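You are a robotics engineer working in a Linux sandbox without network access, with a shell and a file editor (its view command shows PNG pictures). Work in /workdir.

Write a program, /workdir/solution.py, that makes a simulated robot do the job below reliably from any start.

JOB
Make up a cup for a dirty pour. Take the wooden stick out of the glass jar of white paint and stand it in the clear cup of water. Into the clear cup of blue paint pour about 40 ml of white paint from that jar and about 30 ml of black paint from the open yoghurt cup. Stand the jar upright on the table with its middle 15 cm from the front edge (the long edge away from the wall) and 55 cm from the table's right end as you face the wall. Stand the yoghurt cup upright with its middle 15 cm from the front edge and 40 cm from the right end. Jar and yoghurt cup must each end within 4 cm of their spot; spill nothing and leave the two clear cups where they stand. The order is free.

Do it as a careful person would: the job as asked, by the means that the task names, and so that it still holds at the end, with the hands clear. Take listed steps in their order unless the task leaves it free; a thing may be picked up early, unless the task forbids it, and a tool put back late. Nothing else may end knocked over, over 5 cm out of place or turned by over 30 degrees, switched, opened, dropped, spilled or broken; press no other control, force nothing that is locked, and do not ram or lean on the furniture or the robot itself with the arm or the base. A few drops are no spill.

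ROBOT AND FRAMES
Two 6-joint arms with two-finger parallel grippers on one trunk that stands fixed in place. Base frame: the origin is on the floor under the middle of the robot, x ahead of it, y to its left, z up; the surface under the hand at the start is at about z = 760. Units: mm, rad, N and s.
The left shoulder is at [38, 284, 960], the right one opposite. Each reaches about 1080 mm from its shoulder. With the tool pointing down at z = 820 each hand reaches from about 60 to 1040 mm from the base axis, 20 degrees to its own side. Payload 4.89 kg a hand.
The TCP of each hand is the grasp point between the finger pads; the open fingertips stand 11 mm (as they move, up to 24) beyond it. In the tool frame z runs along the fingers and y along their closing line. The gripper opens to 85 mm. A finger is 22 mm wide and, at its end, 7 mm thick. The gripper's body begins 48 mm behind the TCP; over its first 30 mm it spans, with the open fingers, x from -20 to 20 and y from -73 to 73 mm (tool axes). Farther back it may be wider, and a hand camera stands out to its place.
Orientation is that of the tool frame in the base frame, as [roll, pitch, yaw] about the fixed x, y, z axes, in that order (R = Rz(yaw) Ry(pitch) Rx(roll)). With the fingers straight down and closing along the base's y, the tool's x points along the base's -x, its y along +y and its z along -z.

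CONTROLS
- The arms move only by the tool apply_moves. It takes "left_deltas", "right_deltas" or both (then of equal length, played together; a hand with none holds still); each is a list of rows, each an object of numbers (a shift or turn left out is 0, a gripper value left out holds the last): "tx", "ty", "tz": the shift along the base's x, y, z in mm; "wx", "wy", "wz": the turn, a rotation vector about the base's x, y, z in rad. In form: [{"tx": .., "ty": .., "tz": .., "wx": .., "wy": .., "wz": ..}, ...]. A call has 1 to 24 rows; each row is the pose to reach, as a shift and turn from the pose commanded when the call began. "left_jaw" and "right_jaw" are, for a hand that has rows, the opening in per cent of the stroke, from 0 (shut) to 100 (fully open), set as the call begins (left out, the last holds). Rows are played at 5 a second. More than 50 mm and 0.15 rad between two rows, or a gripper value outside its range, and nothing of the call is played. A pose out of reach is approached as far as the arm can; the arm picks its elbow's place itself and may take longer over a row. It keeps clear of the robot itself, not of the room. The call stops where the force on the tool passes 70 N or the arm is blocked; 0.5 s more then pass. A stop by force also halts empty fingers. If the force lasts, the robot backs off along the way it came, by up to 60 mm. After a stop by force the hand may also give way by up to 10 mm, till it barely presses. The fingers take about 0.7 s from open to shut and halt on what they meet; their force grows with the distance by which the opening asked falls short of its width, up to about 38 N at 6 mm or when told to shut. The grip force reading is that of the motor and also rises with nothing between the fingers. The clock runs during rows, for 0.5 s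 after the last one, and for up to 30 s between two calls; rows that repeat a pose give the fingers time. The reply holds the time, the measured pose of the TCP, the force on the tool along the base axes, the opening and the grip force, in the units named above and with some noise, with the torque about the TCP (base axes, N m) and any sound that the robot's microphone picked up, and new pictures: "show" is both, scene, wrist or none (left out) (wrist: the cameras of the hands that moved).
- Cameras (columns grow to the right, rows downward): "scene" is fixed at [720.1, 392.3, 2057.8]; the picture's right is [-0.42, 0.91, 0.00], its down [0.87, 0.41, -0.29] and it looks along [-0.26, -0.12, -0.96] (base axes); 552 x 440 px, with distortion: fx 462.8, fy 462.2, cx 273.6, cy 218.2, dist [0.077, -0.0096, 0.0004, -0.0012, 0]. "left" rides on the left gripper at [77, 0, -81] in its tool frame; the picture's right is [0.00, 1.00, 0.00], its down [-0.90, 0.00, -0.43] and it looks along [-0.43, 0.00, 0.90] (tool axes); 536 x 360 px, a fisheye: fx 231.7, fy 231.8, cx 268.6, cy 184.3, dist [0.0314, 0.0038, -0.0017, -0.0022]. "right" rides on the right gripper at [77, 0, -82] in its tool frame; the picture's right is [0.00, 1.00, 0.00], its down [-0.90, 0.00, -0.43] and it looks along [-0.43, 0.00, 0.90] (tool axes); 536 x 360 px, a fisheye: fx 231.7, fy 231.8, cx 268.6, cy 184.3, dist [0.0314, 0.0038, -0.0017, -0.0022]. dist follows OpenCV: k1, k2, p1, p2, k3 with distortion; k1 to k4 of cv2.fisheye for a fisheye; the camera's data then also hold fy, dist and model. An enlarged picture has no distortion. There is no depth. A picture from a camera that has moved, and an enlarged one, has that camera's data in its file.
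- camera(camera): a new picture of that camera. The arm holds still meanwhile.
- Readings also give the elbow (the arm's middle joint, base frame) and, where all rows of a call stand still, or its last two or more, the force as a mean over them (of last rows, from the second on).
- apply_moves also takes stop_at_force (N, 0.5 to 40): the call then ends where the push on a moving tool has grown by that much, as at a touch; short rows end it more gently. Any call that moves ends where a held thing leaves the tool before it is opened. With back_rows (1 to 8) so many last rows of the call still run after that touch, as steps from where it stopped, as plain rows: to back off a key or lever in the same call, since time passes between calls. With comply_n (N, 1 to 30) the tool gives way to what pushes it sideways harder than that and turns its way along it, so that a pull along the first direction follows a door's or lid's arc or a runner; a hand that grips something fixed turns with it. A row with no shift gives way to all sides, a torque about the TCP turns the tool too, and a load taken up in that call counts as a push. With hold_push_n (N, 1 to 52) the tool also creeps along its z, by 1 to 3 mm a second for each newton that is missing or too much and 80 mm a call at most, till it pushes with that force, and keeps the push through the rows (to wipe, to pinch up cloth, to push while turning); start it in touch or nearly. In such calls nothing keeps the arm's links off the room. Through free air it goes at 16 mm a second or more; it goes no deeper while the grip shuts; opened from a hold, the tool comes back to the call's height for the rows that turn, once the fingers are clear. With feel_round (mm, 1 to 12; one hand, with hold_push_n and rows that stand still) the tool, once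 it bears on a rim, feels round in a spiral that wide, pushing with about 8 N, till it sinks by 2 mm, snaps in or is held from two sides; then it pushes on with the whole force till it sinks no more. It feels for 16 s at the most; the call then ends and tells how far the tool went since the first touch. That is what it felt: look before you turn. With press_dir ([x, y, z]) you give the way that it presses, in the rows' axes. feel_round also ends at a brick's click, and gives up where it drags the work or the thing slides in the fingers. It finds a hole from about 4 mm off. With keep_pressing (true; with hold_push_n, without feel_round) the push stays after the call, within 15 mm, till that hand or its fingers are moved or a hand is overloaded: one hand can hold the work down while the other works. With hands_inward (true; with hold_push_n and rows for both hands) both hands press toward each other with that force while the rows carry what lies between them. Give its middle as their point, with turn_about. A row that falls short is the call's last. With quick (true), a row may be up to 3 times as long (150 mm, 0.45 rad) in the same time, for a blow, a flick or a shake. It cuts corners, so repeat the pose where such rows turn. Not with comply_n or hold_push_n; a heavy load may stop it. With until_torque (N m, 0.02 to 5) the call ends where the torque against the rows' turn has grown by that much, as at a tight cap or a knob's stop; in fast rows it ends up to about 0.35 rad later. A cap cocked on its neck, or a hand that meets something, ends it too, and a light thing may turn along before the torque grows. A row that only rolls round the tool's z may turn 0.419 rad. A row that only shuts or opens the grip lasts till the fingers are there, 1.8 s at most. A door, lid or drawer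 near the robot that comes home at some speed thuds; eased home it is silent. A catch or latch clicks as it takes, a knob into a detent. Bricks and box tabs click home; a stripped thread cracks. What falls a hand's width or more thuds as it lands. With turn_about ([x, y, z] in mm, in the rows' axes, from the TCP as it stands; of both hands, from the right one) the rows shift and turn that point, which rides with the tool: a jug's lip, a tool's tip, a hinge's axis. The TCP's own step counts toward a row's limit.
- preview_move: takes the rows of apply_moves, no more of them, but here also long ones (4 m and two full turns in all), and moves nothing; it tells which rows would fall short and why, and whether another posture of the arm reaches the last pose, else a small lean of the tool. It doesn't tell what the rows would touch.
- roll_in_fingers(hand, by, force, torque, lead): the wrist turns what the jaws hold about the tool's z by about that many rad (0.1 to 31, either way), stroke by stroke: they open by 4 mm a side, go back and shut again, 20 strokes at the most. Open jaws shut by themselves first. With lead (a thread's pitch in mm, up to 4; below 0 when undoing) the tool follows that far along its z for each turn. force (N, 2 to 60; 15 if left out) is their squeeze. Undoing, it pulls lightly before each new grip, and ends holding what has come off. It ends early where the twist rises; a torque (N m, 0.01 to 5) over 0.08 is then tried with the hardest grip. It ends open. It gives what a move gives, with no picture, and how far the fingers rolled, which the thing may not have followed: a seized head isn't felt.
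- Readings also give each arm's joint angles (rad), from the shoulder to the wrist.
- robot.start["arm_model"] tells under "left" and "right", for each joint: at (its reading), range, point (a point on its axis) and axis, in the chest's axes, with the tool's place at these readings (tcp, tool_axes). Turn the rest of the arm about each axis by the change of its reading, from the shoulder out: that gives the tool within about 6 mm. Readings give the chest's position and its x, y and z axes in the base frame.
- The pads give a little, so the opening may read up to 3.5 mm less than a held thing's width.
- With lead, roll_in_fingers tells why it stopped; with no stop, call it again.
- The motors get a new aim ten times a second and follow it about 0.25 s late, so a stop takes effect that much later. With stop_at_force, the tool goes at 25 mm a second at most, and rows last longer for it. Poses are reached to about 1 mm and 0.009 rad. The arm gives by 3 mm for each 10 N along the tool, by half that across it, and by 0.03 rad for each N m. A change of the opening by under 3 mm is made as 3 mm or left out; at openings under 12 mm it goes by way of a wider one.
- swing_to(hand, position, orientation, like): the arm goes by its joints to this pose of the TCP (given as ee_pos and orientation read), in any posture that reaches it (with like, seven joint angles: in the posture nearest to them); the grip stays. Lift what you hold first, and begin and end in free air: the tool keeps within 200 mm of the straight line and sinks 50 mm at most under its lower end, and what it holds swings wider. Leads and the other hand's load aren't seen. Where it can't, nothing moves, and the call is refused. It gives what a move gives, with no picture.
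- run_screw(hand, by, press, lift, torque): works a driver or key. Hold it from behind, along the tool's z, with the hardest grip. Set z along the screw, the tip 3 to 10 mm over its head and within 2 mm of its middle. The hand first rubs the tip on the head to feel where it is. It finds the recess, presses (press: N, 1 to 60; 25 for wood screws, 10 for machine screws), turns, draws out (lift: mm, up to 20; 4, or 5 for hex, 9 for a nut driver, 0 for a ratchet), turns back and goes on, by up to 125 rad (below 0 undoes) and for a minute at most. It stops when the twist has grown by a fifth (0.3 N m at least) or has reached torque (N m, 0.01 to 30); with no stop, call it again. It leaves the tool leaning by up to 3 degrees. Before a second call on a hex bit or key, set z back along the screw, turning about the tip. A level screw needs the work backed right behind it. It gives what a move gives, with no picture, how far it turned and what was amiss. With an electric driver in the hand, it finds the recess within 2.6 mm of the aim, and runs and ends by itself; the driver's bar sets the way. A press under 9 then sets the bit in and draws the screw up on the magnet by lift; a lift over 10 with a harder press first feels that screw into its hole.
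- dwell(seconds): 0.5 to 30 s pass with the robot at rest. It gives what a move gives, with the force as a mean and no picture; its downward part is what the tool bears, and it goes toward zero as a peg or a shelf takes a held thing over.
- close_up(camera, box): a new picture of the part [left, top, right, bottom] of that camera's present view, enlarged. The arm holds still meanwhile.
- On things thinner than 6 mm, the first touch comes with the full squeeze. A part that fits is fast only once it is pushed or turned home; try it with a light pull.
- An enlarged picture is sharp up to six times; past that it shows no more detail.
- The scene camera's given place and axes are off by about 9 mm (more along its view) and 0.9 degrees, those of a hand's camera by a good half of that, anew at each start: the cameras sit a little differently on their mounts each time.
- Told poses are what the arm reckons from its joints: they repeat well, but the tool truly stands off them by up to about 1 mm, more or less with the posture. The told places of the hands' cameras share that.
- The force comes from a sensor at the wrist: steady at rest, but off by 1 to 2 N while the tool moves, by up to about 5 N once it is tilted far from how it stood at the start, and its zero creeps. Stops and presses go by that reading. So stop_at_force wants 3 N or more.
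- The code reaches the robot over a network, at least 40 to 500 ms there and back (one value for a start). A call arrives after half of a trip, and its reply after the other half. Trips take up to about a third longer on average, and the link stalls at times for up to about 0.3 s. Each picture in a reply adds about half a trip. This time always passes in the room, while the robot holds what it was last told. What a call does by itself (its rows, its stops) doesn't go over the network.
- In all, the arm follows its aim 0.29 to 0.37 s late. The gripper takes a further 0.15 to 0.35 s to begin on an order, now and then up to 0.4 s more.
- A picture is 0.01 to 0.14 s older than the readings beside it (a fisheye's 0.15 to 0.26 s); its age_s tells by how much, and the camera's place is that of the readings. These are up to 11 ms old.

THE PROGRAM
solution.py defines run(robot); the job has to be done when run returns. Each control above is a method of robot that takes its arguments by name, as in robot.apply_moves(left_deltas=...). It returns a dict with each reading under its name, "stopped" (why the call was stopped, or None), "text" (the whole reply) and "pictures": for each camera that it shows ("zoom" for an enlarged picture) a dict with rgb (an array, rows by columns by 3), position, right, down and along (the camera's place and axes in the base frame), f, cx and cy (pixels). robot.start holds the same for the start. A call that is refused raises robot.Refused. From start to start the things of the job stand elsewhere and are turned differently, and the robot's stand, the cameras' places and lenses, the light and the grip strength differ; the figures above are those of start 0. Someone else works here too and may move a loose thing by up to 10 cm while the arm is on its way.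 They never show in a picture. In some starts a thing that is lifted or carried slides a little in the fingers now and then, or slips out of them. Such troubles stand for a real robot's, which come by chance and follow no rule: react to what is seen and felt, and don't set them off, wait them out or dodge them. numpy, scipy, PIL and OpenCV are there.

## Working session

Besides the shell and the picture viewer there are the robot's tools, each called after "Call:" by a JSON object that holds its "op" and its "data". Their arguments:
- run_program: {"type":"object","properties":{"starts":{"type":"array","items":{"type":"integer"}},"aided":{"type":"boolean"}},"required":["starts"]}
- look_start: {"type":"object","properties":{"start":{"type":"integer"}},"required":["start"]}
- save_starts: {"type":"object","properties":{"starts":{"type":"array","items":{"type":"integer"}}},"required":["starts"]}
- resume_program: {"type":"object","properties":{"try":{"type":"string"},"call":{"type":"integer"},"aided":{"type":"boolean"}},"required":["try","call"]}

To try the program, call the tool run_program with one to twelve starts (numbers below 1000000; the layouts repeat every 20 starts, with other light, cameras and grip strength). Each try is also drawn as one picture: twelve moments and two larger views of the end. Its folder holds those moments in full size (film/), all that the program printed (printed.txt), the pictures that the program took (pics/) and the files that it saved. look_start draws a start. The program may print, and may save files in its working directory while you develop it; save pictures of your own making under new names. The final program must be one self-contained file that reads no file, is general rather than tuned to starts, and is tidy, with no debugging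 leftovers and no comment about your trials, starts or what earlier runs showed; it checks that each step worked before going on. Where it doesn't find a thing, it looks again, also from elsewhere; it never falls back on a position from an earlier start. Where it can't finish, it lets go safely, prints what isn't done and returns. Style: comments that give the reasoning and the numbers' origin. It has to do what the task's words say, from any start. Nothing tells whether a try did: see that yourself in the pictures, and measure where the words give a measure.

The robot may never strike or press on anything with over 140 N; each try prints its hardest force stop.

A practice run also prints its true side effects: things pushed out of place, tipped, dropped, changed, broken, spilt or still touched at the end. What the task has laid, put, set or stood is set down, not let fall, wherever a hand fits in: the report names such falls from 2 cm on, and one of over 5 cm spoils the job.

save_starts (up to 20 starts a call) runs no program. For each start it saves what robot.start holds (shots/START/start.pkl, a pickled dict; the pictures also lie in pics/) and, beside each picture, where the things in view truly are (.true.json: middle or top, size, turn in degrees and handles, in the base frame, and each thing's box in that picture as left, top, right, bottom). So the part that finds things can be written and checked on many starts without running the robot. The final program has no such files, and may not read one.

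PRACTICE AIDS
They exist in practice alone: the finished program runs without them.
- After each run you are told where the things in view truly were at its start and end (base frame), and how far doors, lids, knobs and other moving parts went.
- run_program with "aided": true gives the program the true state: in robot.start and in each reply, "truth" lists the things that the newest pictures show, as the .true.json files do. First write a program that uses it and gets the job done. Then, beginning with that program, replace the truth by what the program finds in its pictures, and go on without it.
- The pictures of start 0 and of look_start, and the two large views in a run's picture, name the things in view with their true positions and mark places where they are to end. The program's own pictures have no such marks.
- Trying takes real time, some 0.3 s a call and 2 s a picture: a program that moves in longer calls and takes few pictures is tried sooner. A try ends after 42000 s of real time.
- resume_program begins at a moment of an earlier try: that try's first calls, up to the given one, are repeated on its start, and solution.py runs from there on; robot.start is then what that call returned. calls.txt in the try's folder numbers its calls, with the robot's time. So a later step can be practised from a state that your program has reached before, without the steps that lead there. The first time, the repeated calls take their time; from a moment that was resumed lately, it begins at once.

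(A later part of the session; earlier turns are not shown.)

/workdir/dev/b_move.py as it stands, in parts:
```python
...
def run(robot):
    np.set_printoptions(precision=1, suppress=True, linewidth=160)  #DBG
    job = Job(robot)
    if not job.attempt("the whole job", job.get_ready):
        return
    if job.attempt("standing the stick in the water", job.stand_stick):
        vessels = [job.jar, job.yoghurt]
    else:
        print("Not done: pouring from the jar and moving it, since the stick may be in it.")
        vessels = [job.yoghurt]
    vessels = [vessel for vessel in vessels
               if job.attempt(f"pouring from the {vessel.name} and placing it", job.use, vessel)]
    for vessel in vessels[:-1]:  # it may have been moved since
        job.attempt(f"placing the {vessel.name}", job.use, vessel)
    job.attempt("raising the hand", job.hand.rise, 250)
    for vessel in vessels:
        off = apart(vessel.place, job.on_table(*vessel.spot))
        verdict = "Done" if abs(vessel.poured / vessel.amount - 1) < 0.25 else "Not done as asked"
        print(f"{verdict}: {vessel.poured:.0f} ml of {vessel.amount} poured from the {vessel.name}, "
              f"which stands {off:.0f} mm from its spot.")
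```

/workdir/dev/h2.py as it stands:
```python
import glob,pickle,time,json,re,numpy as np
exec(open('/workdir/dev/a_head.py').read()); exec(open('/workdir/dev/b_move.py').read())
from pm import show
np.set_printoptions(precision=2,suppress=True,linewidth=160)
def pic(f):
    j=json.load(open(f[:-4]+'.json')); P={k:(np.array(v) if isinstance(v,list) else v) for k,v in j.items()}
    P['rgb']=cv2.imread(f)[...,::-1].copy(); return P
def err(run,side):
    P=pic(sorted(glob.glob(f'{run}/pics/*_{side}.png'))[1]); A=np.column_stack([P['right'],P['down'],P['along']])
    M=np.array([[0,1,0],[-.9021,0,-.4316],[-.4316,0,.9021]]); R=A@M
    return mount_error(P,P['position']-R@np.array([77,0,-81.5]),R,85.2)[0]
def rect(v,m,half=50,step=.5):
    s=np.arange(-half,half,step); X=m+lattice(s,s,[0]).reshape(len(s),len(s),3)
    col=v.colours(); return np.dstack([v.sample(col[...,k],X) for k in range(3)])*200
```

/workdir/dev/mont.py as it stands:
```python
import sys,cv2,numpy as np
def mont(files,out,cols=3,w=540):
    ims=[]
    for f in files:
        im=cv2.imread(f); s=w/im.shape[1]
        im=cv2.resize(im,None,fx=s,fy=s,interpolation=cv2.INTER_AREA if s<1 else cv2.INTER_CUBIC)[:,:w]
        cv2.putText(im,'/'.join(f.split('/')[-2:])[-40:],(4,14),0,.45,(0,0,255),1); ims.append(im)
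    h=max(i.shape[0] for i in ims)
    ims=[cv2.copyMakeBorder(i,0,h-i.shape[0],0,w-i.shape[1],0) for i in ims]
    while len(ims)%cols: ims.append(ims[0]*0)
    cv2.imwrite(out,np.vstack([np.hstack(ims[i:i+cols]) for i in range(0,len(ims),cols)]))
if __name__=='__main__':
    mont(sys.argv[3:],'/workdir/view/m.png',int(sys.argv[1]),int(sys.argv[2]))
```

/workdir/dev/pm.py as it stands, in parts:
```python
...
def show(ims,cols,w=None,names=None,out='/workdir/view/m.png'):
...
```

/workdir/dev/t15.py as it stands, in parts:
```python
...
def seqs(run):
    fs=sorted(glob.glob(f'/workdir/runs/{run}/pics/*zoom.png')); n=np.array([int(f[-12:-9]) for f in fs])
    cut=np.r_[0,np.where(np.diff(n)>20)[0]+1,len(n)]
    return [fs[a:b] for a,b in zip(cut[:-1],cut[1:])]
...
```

View /workdir/view/m.png

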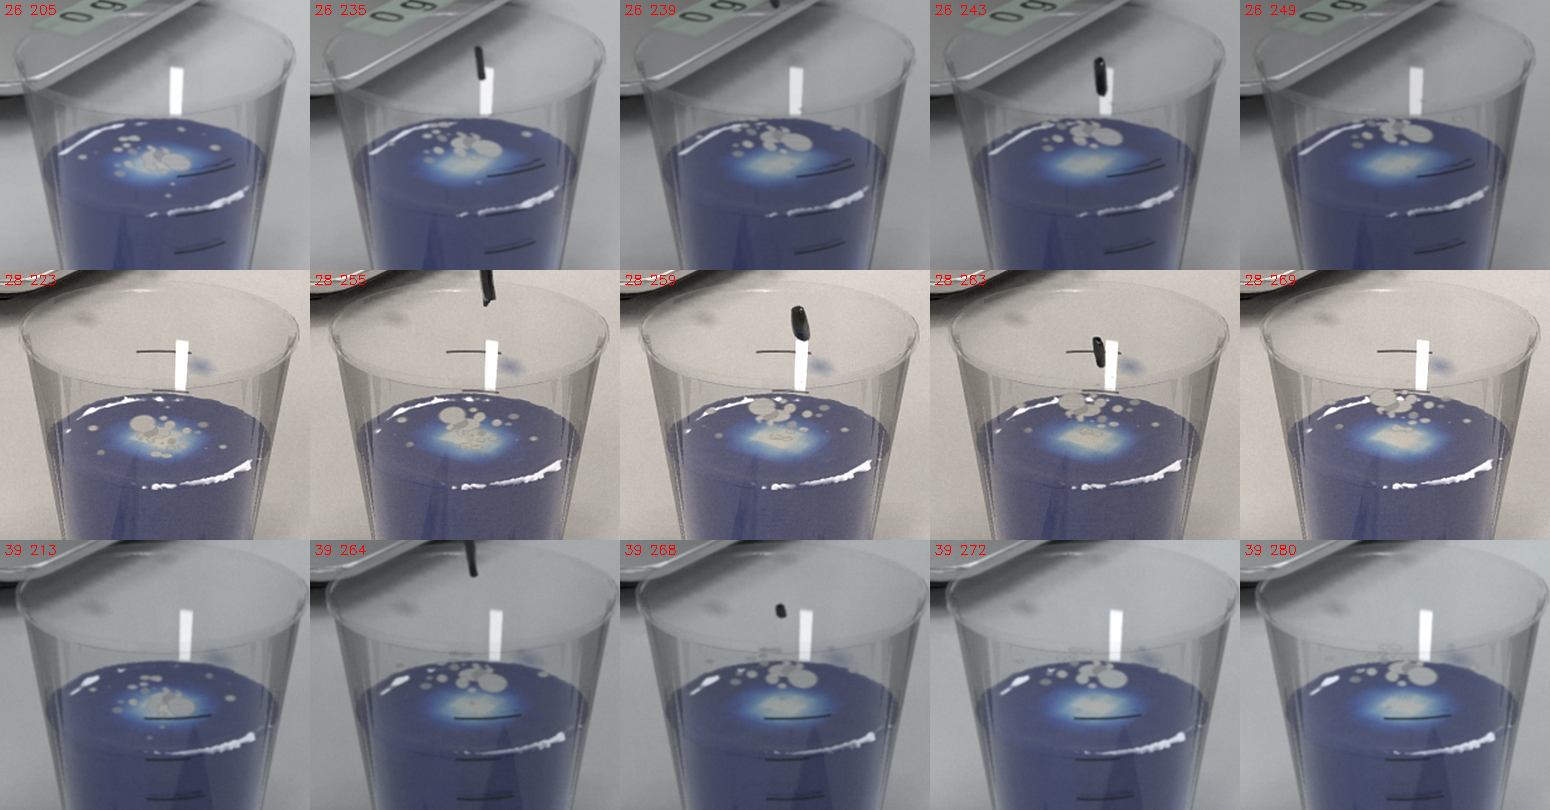

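```bash
cd /workdir/dev; cp a_head.py a_head.v4; cp b_move.py b_move.v4; cp ../solution.py sol_014.py; sed 's/vessels = \[job.jar, job.yoghurt\]/vessels = [job.yoghurt, job.jar]/' sol_014.py > ../solution.py; diff sol_014.py ../solution.py
```

```text
1077c1077
<         vessels = [job.jar, job.yoghurt]
---
>         vessels = [job.yoghurt, job.jar]
```

Call:
{"op": "run_program", "data": {"starts": [26,28]}}

```text
start 26: the program ran to its end; ended at 285 s after 193 calls; force stops 0; side effects: white jar tipped; spilled 86 ml or g; white jar was dropped, not set down; something was spilt; picture: runs/015_start26/film.png
truly, at the start (base frame, mm): stir stick middle [791.0, 80.0, 824.0], turned -99.0 degrees; mixing cup middle [552.0, 176.0, 801.0], turned -154.0 degrees; paint jar middle [793.0, 89.0, 802.0], turned -90.0 degrees; cup of blue middle [662.0, -197.0, 801.0], turned -39.0 degrees; table front strip top [465.0, 300.0, 760.0], turned -90.0 degrees; yoghurt cup middle [922.0, 52.0, 788.0], turned -90.0 degrees; small riser cup middle [726.0, 255.0, 780.0], turned -90.0 degrees; kitchen scale tare button middle [794.0, -415.0, 779.0], slid to -0.0 (shut 0.0, open 2.0)
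truly, at the end (base frame, mm): stir stick middle [548.0, 157.0, 822.0], turned -98.0 degrees; mixing cup middle [552.0, 176.0, 801.0], turned -154.0 degrees; paint jar middle [854.0, 57.0, 792.0], turned -122.0 degrees; cup of blue middle [662.0, -197.0, 801.0], turned -39.0 degrees; table front strip top [465.0, 300.0, 760.0], turned -90.0 degrees; yoghurt cup middle [476.0, -154.0, 788.0], turned -73.0 degrees; small riser cup middle [726.0, 255.0, 780.0], turned -90.0 degrees
truly, parts that move: kitchen scale tare button slides from 0 (shut) to 2 (open) mm: -0 at the start, -0 to -0 on the way, -0 at the end; dial turns from 0 (shut) to 355 (open) degrees: 0 at the start, 0 to 0 on the way, 0 at the end
The jar: it slipped out of the fingers.
The jar: it slipped out of the fingers.
Not done: pouring from the jar and placing it (the jar was not found).
Done: 31 ml of 30 poured from the yoghurt cup, which stands 1 mm from its spot.

start 28: the program ran to its end; ended at 373 s after 259 calls; force stops 0; side effects: none; picture: runs/015_start28/film.png
truly, at the start (base frame, mm): stir stick middle [741.0, 130.0, 824.0], turned -99.0 degrees; mixing cup middle [471.0, 227.0, 801.0], turned 31.0 degrees; paint jar middle [743.0, 139.0, 802.0], turned -90.0 degrees; cup of blue middle [556.0, -76.0, 801.0], turned 115.0 degrees; table front strip top [415.0, 350.0, 760.0], turned -90.0 degrees; yoghurt cup middle [872.0, 102.0, 788.0], turned -90.0 degrees; small riser cup middle [676.0, 305.0, 780.0], turned -90.0 degrees; flower painting middle [781.0, 377.0, 805.0], turned -91.0 degrees; small riser cup middle [679.0, 453.0, 780.0], turned -90.0 degrees; pulling string middle [709.0, 80.0, 761.0]; spare string middle [815.0, -153.0,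 761.0]; kitchen scale tare button middle [744.0, -365.0, 779.0], slid to -0.0 (shut 0.0, open 2.0); round drip tray middle [775.0, 381.0, 770.0], turned -90.0 degrees
truly, at the end (base frame, mm): stir stick middle [468.0, 208.0, 822.0], turned -98.0 degrees; mixing cup middle [471.0, 227.0, 801.0], turned 31.0 degrees; paint jar middle [426.0, 46.0, 802.0], turned -68.0 degrees; cup of blue middle [556.0, -76.0, 801.0], turned 115.0 degrees; table front strip top [415.0, 350.0, 760.0], turned -90.0 degrees; yoghurt cup middle [427.0, -103.0, 788.0], turned -74.0 degrees; kitchen scale tare button middle [744.0, -365.0, 779.0], slid to -0.0 (shut 0.0, open 2.0); pulling string middle [709.0, 80.0, 761.0]; spare string middle [815.0, -153.0, 761.0]
truly, parts that move: kitchen scale tare button slides from 0 (shut) to 2 (open) mm: -0 at the start, -0 to -0 on the way, -0 at the end
Done: 30 ml of 30 poured from the yoghurt cup, which stands 0 mm from its spot.
Done: 41 ml of 40 poured from the jar, which stands 1 mm from its spot.
```

```bash
cd /workdir; sed -n '/gauge/,$p' runs/015_start26/dbg.txt | cut -c1-150; echo; grep 'gauge\|  t \|settled\|unread' runs/015_start28/dbg.txt | cut -c1-100; tail -32 runs/015_start26/calls.txt | cut -c1-150
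```

```text
gauge [0. 0.] 34.9 0.66
  t 135.8 tilt 49.5 ml 7.9 flow 4.9 op 61.6 [36.5  0.6 32.   0. ]
  t 137.4 tilt 51.0 ml 11.3 flow 2.1 op 61.6 [37.6  0.5 37.9  0.7]
  t 139.0 tilt 52.5 ml 14.5 flow 2.0 op 61.6 [38.8  0.6 39.   0.6]
  t 140.6 tilt 54.0 ml 17.1 flow 1.6 op 61.6 [39.9  0.5 39.8  0.6]
  t 142.2 tilt 55.5 ml 21.3 flow 2.6 op 61.6 [41.3  0.6 41.5  0.6]
  t 143.8 tilt 56.8 ml 23.7 flow 1.5 op 61.6 [42.5  0.7 42.   0.6]
  t 145.4 tilt 58.2 ml 25.9 flow 1.4 op 61.6 [43.1  0.5 43.   0.8]
  t 147.1 tilt 58.9 ml 28.9 flow 1.8 op 61.6 [43.9  0.6 44.2  0.7]
  settled 45.0 31.5
approach (70, 49) 85.3183180766512
hold [0.  0.2 0.8] 0.77 61.6 total 0.5 -2.7 pitch 49
STOP 171.0 [ 475.9 -150.8  811.1] stopped in row 12 (right hand): the force on the tool changed by as much as was asked; the
touch True [-0.1 -0.4 -1.8]
close yoghurt cup [ 474.2 -153.7] 0.91
close jar [792.2  90.7] 0.92
approach (50, 49) 130.2367763663578
still jar [ 0.6 -0.1] 0.94
at [-0.  -1.5 -1.8] 0.58
grip 64.4 29.4
STOP 198.7 [787.5  84.4 875.4] stopped in row 7 (right hand): the held thing left the tool; the commanded pose is now the
close cup of blue paint [ 661.7 -196.7] 0.52
close jar [782.9  92.7] 0.97
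approach (50, 49) 121.37955319335293
still jar [ 1.  -0.2] 0.97
at [ 0.1 -1.2 -1.9] 0.58
grip 64.0 29.6
STOP 227.1 [774.2  82.4 924.9] stopped in row 13 (right hand): the held thing left the tool; the commanded pose is now th
close cup of blue paint [ 661.7 -196.6] 0.54
close jar [765.4   7.3] 0.12
close jar [792.6  17.3] 0.11
survey [('jar', None, 0.0)]

gauge [-0.4 -0.3] 32.4 0.86
  t 153.9 tilt 48.0 ml 1.3 flow 0.6 op 62.9 [31.5  0.6 29.5  0. ]
  t 155.8 tilt 49.5 ml 2.4 flow 0.6 op 62.9 [32.5  0.7 31.4  0.4]
  t 157.8 tilt 51.0 ml 7.6 flow 2.6 op 62.9 [33.9  0.5 32.4  0.2]
  t 159.8 tilt 52.5 ml 10.7 flow 1.6 op 62.9 [34.5  0.5 35.1  0.6]
  t 161.7 tilt 54.0 ml 12.3 flow 0.8 op 62.9 [35.2  0.6 36.2  0.7]
  t 163.7 tilt 55.5 ml 14.2 flow 0.9 op 62.9 [36.4  0.7 36.4  0.8]
  t 165.7 tilt 57.0 ml 17.1 flow 1.5 op 62.9 [37.6  0.6 37.4  0.8]
  t 167.7 tilt 58.5 ml 20.1 flow 1.5 op 62.9 [38.9  0.7 38.3  0.8]
  t 169.7 tilt 60.0 ml 23.7 flow 1.8 op 62.9 [39.7  0.6 40.1  0.7]
  t 171.6 tilt 61.2 ml 25.6 flow 1.0 op 62.9 [40.2  0.6 40.6  0.8]
  t 173.5 tilt 62.3 ml 28.0 flow 1.2 op 62.9 [41.4  0.7 41.5  0.8]
  t 175.4 tilt 62.6 ml 29.0 flow 0.5 op 62.9 [42.3  0.6 41.4  0.9]
  t 177.4 tilt 63.1 ml 32.9 flow 2.0 op 62.9 [42.6  0.7 43.2  0.9]
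  settled 42.3 30.4
gauge [-1.7 -1.1] 43.0 0.75
  t 316.5 tilt 73.5 ml 5.9 flow 3.1 op 64.3 [44.2  0.7 45.9  0.8]
  t 318.6 tilt 75.0 ml 13.3 flow 3.5 op 64.3 [47.9  0.8 47.2  0.7]
  t 320.5 tilt 76.5 ml 20.7 flow 3.9 op 64.3 [50.   0.7 50.2  0.7]
  t 322.4 tilt 78.0 ml 26.4 flow 3.0 op 64.3 [51.9  0.7 52.   0.9]
  t 324.5 tilt 79.5 ml 30.7 flow 2.1 op 64.3 [53.   0.8 53.6  0.8]
  t 326.4 tilt 80.6 ml 35.3 flow 2.5 op 64.3 [55.1  0.8 54.5  0.6]
  t 328.5 tilt 80.7 ml 41.0 flow 2.7 op 64.3 [56.7  0.8 56.5  0.4]
  settled 56.7 41.3
162 237.9 s apply_moves
163 238.1 s camera
164 241.6 s apply_moves
165 241.9 s camera
166 243.6 s apply_moves
167 243.9 s camera
168 245.7 s apply_moves
169 245.9 s camera
170 247.7 s apply_moves
171 247.9 s camera
172 251.2 s apply_moves
173 251.5 s camera
174 254.1 s apply_moves
175 254.4 s camera
176 257.2 s apply_moves
177 257.5 s camera
178 260.4 s apply_moves
179 260.7 s camera
180 263.2 s apply_moves
181 263.4 s camera
182 266.7 s apply_moves
183 266.9 s camera
184 269.8 s apply_moves
185 270.0 s camera
186 273.2 s apply_moves
187 273.5 s camera
188 276.6 s apply_moves
189 276.8 s camera
190 279.5 s apply_moves
191 279.8 s camera
192 282.5 s apply_moves
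193 284.9 s apply_moves
```

View /workdir/runs/015_start26/film.png

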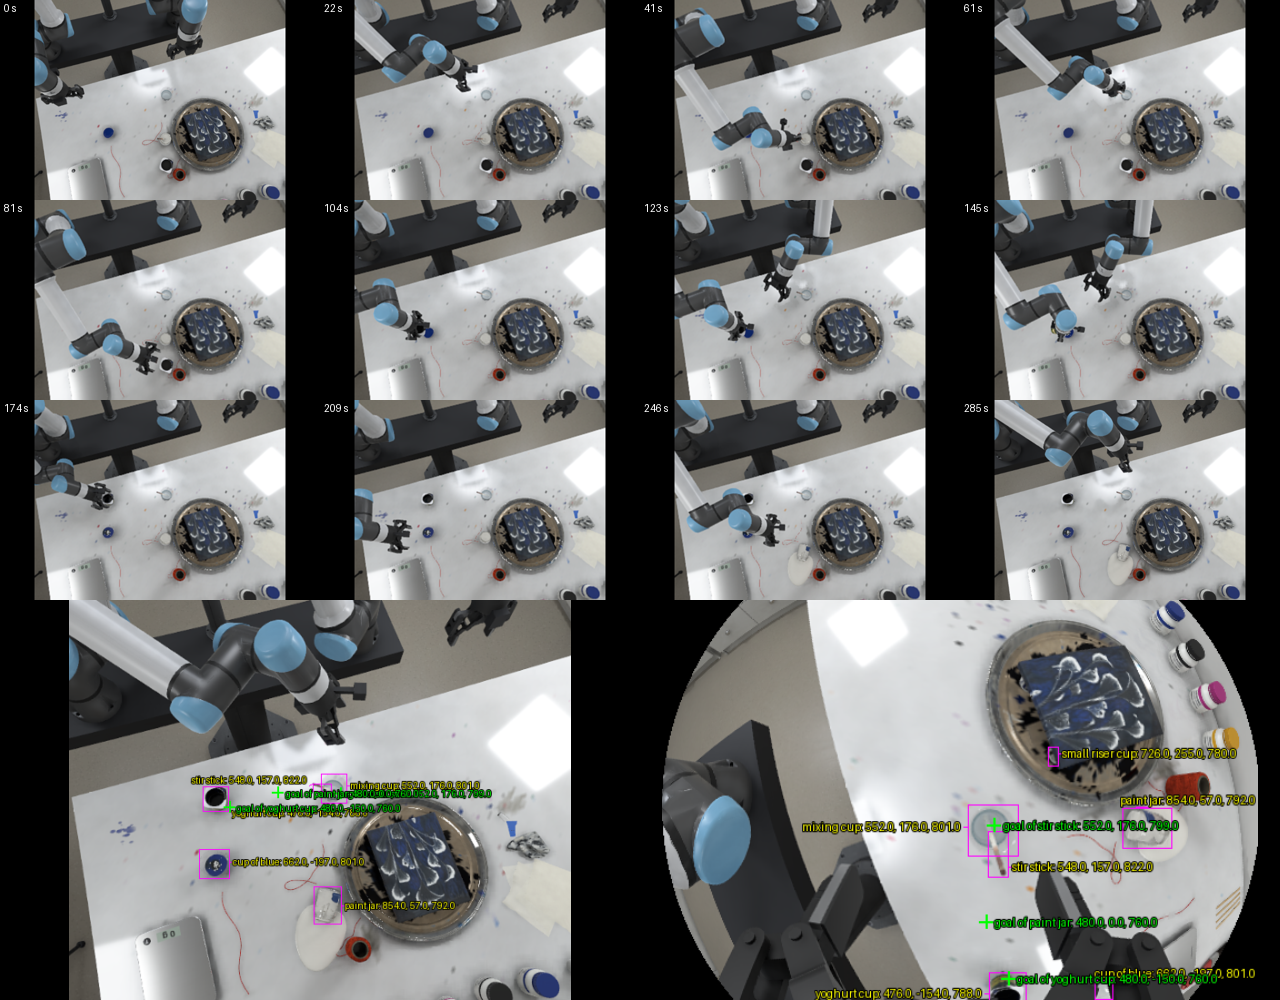

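```bash
cd /workdir; sed -n 128,160p runs/015_start26/calls.txt | tr '\n' ';'; echo; ls runs/015_start26/pics/*_right.png | tail -28 | head -16 | sed 's/.*pics.//' | tr '\n' ' '; ls runs/015_start26/film; grep -h '^grip 6[345]' runs/01[2-5]*/dbg.txt | awk '{printf "%s/%s ", $2,$3}'
```

```text
128 184.4 s apply_moves;129 184.7 s camera;130 186.4 s apply_moves;131 186.6 s camera;132 187.1 s preview_move;133 189.0 s apply_moves;134 190.4 s apply_moves;135 190.7 s camera;136 193.3 s apply_moves;137 193.5 s camera;138 196.6 s apply_moves;139 198.7 s apply_moves;140 201.5 s apply_moves;141 203.9 s apply_moves;142 206.6 s apply_moves;143 206.8 s camera;144 208.6 s apply_moves;145 208.8 s camera;146 211.6 s apply_moves;147 211.9 s camera;148 213.6 s apply_moves;149 213.8 s camera;150 214.3 s preview_move;151 216.2 s apply_moves;152 217.6 s apply_moves;153 217.8 s camera;154 220.4 s apply_moves;155 220.8 s camera;156 224.0 s apply_moves;157 227.1 s apply_moves;158 230.0 s apply_moves;159 232.4 s apply_moves;160 235.0 s apply_moves;
149_right.png 151_right.png 154_right.png 156_right.png 160_right.png 162_right.png 169_right.png 172_right.png 174_right.png 176_right.png 180_right.png 183_right.png 190_right.png 192_right.png 194_right.png 196_right.png 00_0s.png
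01_22s.png
02_41s.png
03_61s.png
04_81s.png
05_104s.png
06_123s.png
07_145s.png
08_174s.png
09_209s.png
10_246s.png
11_285s.png
64.3/24.1 64.4/30.0 64.3/40.0 64.4/30.8 64.4/42.7 64.4/43.1 64.4/43.6 64.4/35.9 64.5/25.3 64.3/30.7 64.4/22.1 64.4/29.5 64.4/37.1 64.3/29.0 64.4/25.7 64.5/33.5 64.4/39.4 64.5/22.7 64.4/36.9 64.4/29.4 64.0/29.6 64.3/28.3 
```

```bash
cd /workdir; cat > solution.py <<'EOF'
import numpy as np
def run(robot):
    s=robot.start; print(s['t'],s['right_ee_pos'],s['right_opening'],s['right_grip_force'],s['right_wrist_force'])
    robot.camera(camera='right')
    for k in range(13):
        r=robot.apply_moves(right_deltas=[dict(tx=-.7,ty=-.85,tz=10)],show='wrist' if k%2 else 'none')
        print(r['t'],r['right_ee_pos'],r['right_opening'],r['right_grip_force'],r['right_wrist_force'],r['right_torque'],(r['stopped'] or '')[:200])
        if r['stopped']:
            print(r['text']); break
    robot.camera(camera='right')
EOF
```

```text
(no output)
```

Call:
{"op": "resume_program", "data": {"try": "015_start26", "call": 156}}

```text
start 26: the program ran to its end; ended at 235 s after 11 calls; force stops 0; side effects: none; picture: runs/016_start26/film.png
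truly, at the start (base frame, mm): stir stick middle [791.0, 80.0, 824.0], turned -99.0 degrees; mixing cup middle [552.0, 176.0, 801.0], turned -154.0 degrees; paint jar middle [793.0, 89.0, 802.0], turned -90.0 degrees; cup of blue middle [662.0, -197.0, 801.0], turned -39.0 degrees; table front strip top [465.0, 300.0, 760.0], turned -90.0 degrees; yoghurt cup middle [922.0, 52.0, 788.0], turned -90.0 degrees; small riser cup middle [726.0, 255.0, 780.0], turned -90.0 degrees; kitchen scale tare button middle [794.0, -415.0, 779.0], slid to -0.0 (shut 0.0, open 2.0)
truly, at the end (base frame, mm): stir stick middle [548.0, 157.0, 822.0], turned -98.0 degrees; mixing cup middle [552.0, 176.0, 801.0], turned -154.0 degrees; paint jar middle [772.0, 97.0, 802.0], turned -79.0 degrees; cup of blue middle [662.0, -197.0, 801.0], turned -39.0 degrees; table front strip top [465.0, 300.0, 760.0], turned -90.0 degrees; yoghurt cup middle [476.0, -154.0, 788.0], turned -73.0 degrees; pulling string middle [759.0, 30.0, 761.0]; small riser cup middle [726.0, 255.0, 780.0], turned -90.0 degrees; twine spool middle [983.0, 98.0, 807.0], turned -90.0 degrees; twine end middle [959.0, 81.0, 765.0]; small riser cup middle [932.0, 251.0, 780.0], turned -90.0 degrees; flower painting middle [831.0, 327.0, 805.0], turned -91.0 degrees; round drip tray middle [825.0, 331.0, 770.0], turned -90.0 degrees; spare string middle [865.0, -203.0, 761.0]; small riser cup middle [729.0, 403.0, 780.0], turned -90.0 degrees; lid middle [1178.0, 155.0, 842.0], turned -91.0 degrees
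truly, parts that move: kitchen scale tare button slides from 0 (shut) to 2 (open) mm: -0 at the start, -0 to -0 on the way, -0 at the end
224.0 [782.2, 91.7, 812.2] 64.0 29.6 [-1.2, -3.3, 0.8]
225.4 [781.4, 91.2, 821.7] 64.0 29.4 [-0.6, -3.2, -3.2] [0.27, -0.14, 0.14] 
226.5 [781.2, 90.4, 831.9] 64.0 29.1 [-0.7, -3.2, -2.8] [0.26, -0.15, 0.12] 
227.6 [779.6, 89.8, 841.7] 64.0 29.5 [-0.4, -3.0, -2.7] [0.25, -0.12, 0.14] 
228.6 [779.7, 89.0, 852.1] 64.0 30.2 [-0.6, -3.5, -2.9] [0.33, -0.13, 0.13] 
229.8 [778.5, 88.6, 861.5] 64.0 29.5 [-0.6, -3.8, -2.6] [0.34, -0.15, 0.16] 
230.8 [778.4, 86.7, 871.9] 64.0 29.6 [-0.7, -3.2, -3.0] [0.29, -0.16, 0.12] 
232.0 [777.3, 86.2, 882.1] 64.0 30.1 [-0.3, -3.1, -2.5] [0.26, -0.1, 0.14] 
233.0 [777.2, 85.5, 891.9] 64.0 29.9 [-0.3, -3.0, -2.9] [0.27, -0.13, 0.11] 
234.4 [775.9, 84.9, 902.8] 50.0 0.1 [-0.4, -3.0, -0.1] [0.24, -0.11, 0.1] stopped in row 1 (right hand): the held thing left the tool; the commanded pose is now the measured one
t: 234.4
left_ee_pos: [380.1, 560.2, 1119.7]
left_orientation: [-3.138, 0.002, 3.136]
left_wrist_force: [0.8, 0.2, -1.0]
left_torque: [-0.02, 0.11, -0.02]
left_opening: 85.2
left_grip_force: 0.0
left_joint angles: [-0.81, -0.408, 0.0, 1.95, 1.538, 1.567, -0.813]
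left_elbow: [-51.0, 293.2, 1350.1]
right_ee_pos: [775.9, 84.9, 902.8]
right_orientation: [-3.142, -0.716, 0.873]
right_wrist_force: [-0.4, -3.0, -0.1]
right_torque: [0.24, -0.11, 0.1]
right_opening: 50.0
right_grip_force: 0.1
right_joint angles: [0.372, 0.82, 0.0, 1.363, 2.834, 1.25, 2.749]
right_elbow: [347.1, -301.1, 1250.0]
right joints allow a turn about the tool's z of: [0.175, -5.76]
chest position: [-0.0, 0.1, 960.0]
chest axes: [[1.0, 0.0, 0.0], [0.0, 1.0, 0.0], [0.0, 0.0, 1.0]]
stopped in row 1 (right hand): the held thing left the tool; the commanded pose is now the measured one
```

```bash
cd /workdir; cp dev/sol_014.py solution.py; ls runs/016_start26/pics/ | grep png | tr '\n' ' '; python3 dev/mont.py 3 500 $(ls runs/016_start26/pics/*_right.png | tail -6)
```

```text
186_right.png 188_right.png 190_right.png 192_right.png 194_right.png 197_right.png 
```

View /workdir/view/m.png

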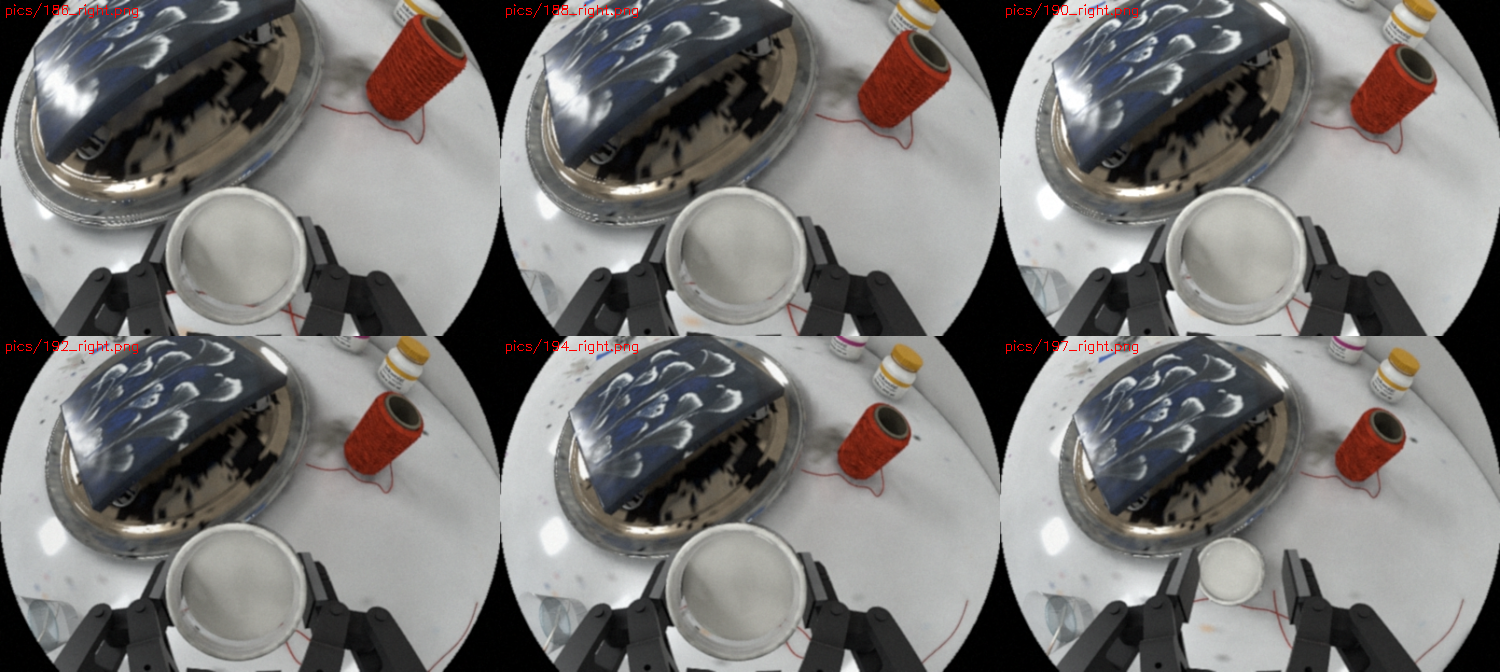

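```bash
cd /workdir; cat > solution.py <<'EOF'
import numpy as np
def run(robot):
    r=robot.apply_moves(right_deltas=[dict(tz=0)]*7,right_jaw=100*58/85)
    print(r['right_opening'],r['right_grip_force'])
    r=robot.apply_moves(right_deltas=[dict(tx=-.74*k,ty=-.88*k,tz=10*k) for k in range(1,14)])
    print(r['t'],r['right_ee_pos'],r['right_opening'],r['right_grip_force'],(r['stopped'] or '')[:200])
    robot.dwell(seconds=2)
EOF
```

```text
(no output)
```

Call:
{"op": "resume_program", "data": {"try": "015_start26", "call": 156}}

```text
start 26: the program ran to its end; ended at 233 s after 3 calls; force stops 0; side effects: white jar is still touched; picture: runs/017_start26/film.png
truly, at the start (base frame, mm): stir stick middle [791.0, 80.0, 824.0], turned -99.0 degrees; mixing cup middle [552.0, 176.0, 801.0], turned -154.0 degrees; paint jar middle [793.0, 89.0, 802.0], turned -90.0 degrees; cup of blue middle [662.0, -197.0, 801.0], turned -39.0 degrees; table front strip top [465.0, 300.0, 760.0], turned -90.0 degrees; yoghurt cup middle [922.0, 52.0, 788.0], turned -90.0 degrees; small riser cup middle [726.0, 255.0, 780.0], turned -90.0 degrees; kitchen scale tare button middle [794.0, -415.0, 779.0], slid to -0.0 (shut 0.0, open 2.0)
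truly, at the end (base frame, mm): stir stick middle [548.0, 157.0, 822.0], turned -98.0 degrees; mixing cup middle [552.0, 176.0, 801.0], turned -154.0 degrees; paint jar middle [773.0, 81.0, 932.0], turned -86.0 degrees; cup of blue middle [662.0, -197.0, 801.0], turned -39.0 degrees; table front strip top [465.0, 300.0, 760.0], turned -90.0 degrees; yoghurt cup middle [476.0, -154.0, 788.0], turned -73.0 degrees; pulling string middle [759.0, 30.0, 761.0]; small riser cup middle [726.0, 255.0, 780.0], turned -90.0 degrees; twine spool middle [983.0, 98.0, 807.0], turned -90.0 degrees; twine end middle [959.0, 81.0, 765.0]; small riser cup middle [932.0, 250.0, 780.0], turned -90.0 degrees; flower painting middle [831.0, 327.0, 805.0], turned -91.0 degrees; round drip tray middle [825.0, 331.0, 770.0], turned -90.0 degrees; spare string middle [865.0, -203.0, 761.0]; small riser cup middle [729.0, 403.0, 780.0], turned -90.0 degrees; lid middle [1178.0, 155.0, 842.0], turned -91.0 degrees
truly, parts that move: kitchen scale tare button slides from 0 (shut) to 2 (open) mm: -0 at the start, -0 to -0 on the way, -0 at the end
64.0 30.2
229.7 [772.6, 80.8, 942.0] 64.0 30.5
```

```bash
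cd /workdir; cp dev/sol_014.py solution.py; cd dev; cat > t27.py <<'EOF'
from t15 import *
ims=[];nm=[]
for run,k in (('015_start26',0),('015_start28',0),('015_start28',1)):
    B=seqs(run)[k]
    for f in (B[-11],B[-8],B[-6],B[-4],B[-1]):
        ims.append(pic(f)['rgb'][::-1,::-1][90:360,110:420]); nm.append(run[-2:]+' '+f[-12:-9])
show(ims,5,310,nm)
EOF
python3 t27.py; grep 'blue\|ready' ../runs/015_start28/dbg.txt | cut -c1-80
```

```text
survey [('cup of blue paint', array([556.7, -74.9]), 0.78), ('cup of water', arr
here cup of blue paint [0.4 0.3] 0.56
ready [-0.3 -0.4] 0.86
still cup of blue paint [ 0.1 -0.6] 0.85
here cup of blue paint [1.  1.9] 0.61
ready [-0.3 -1.1] 0.85
still cup of blue paint [ 0.  -0.2] 0.84
```

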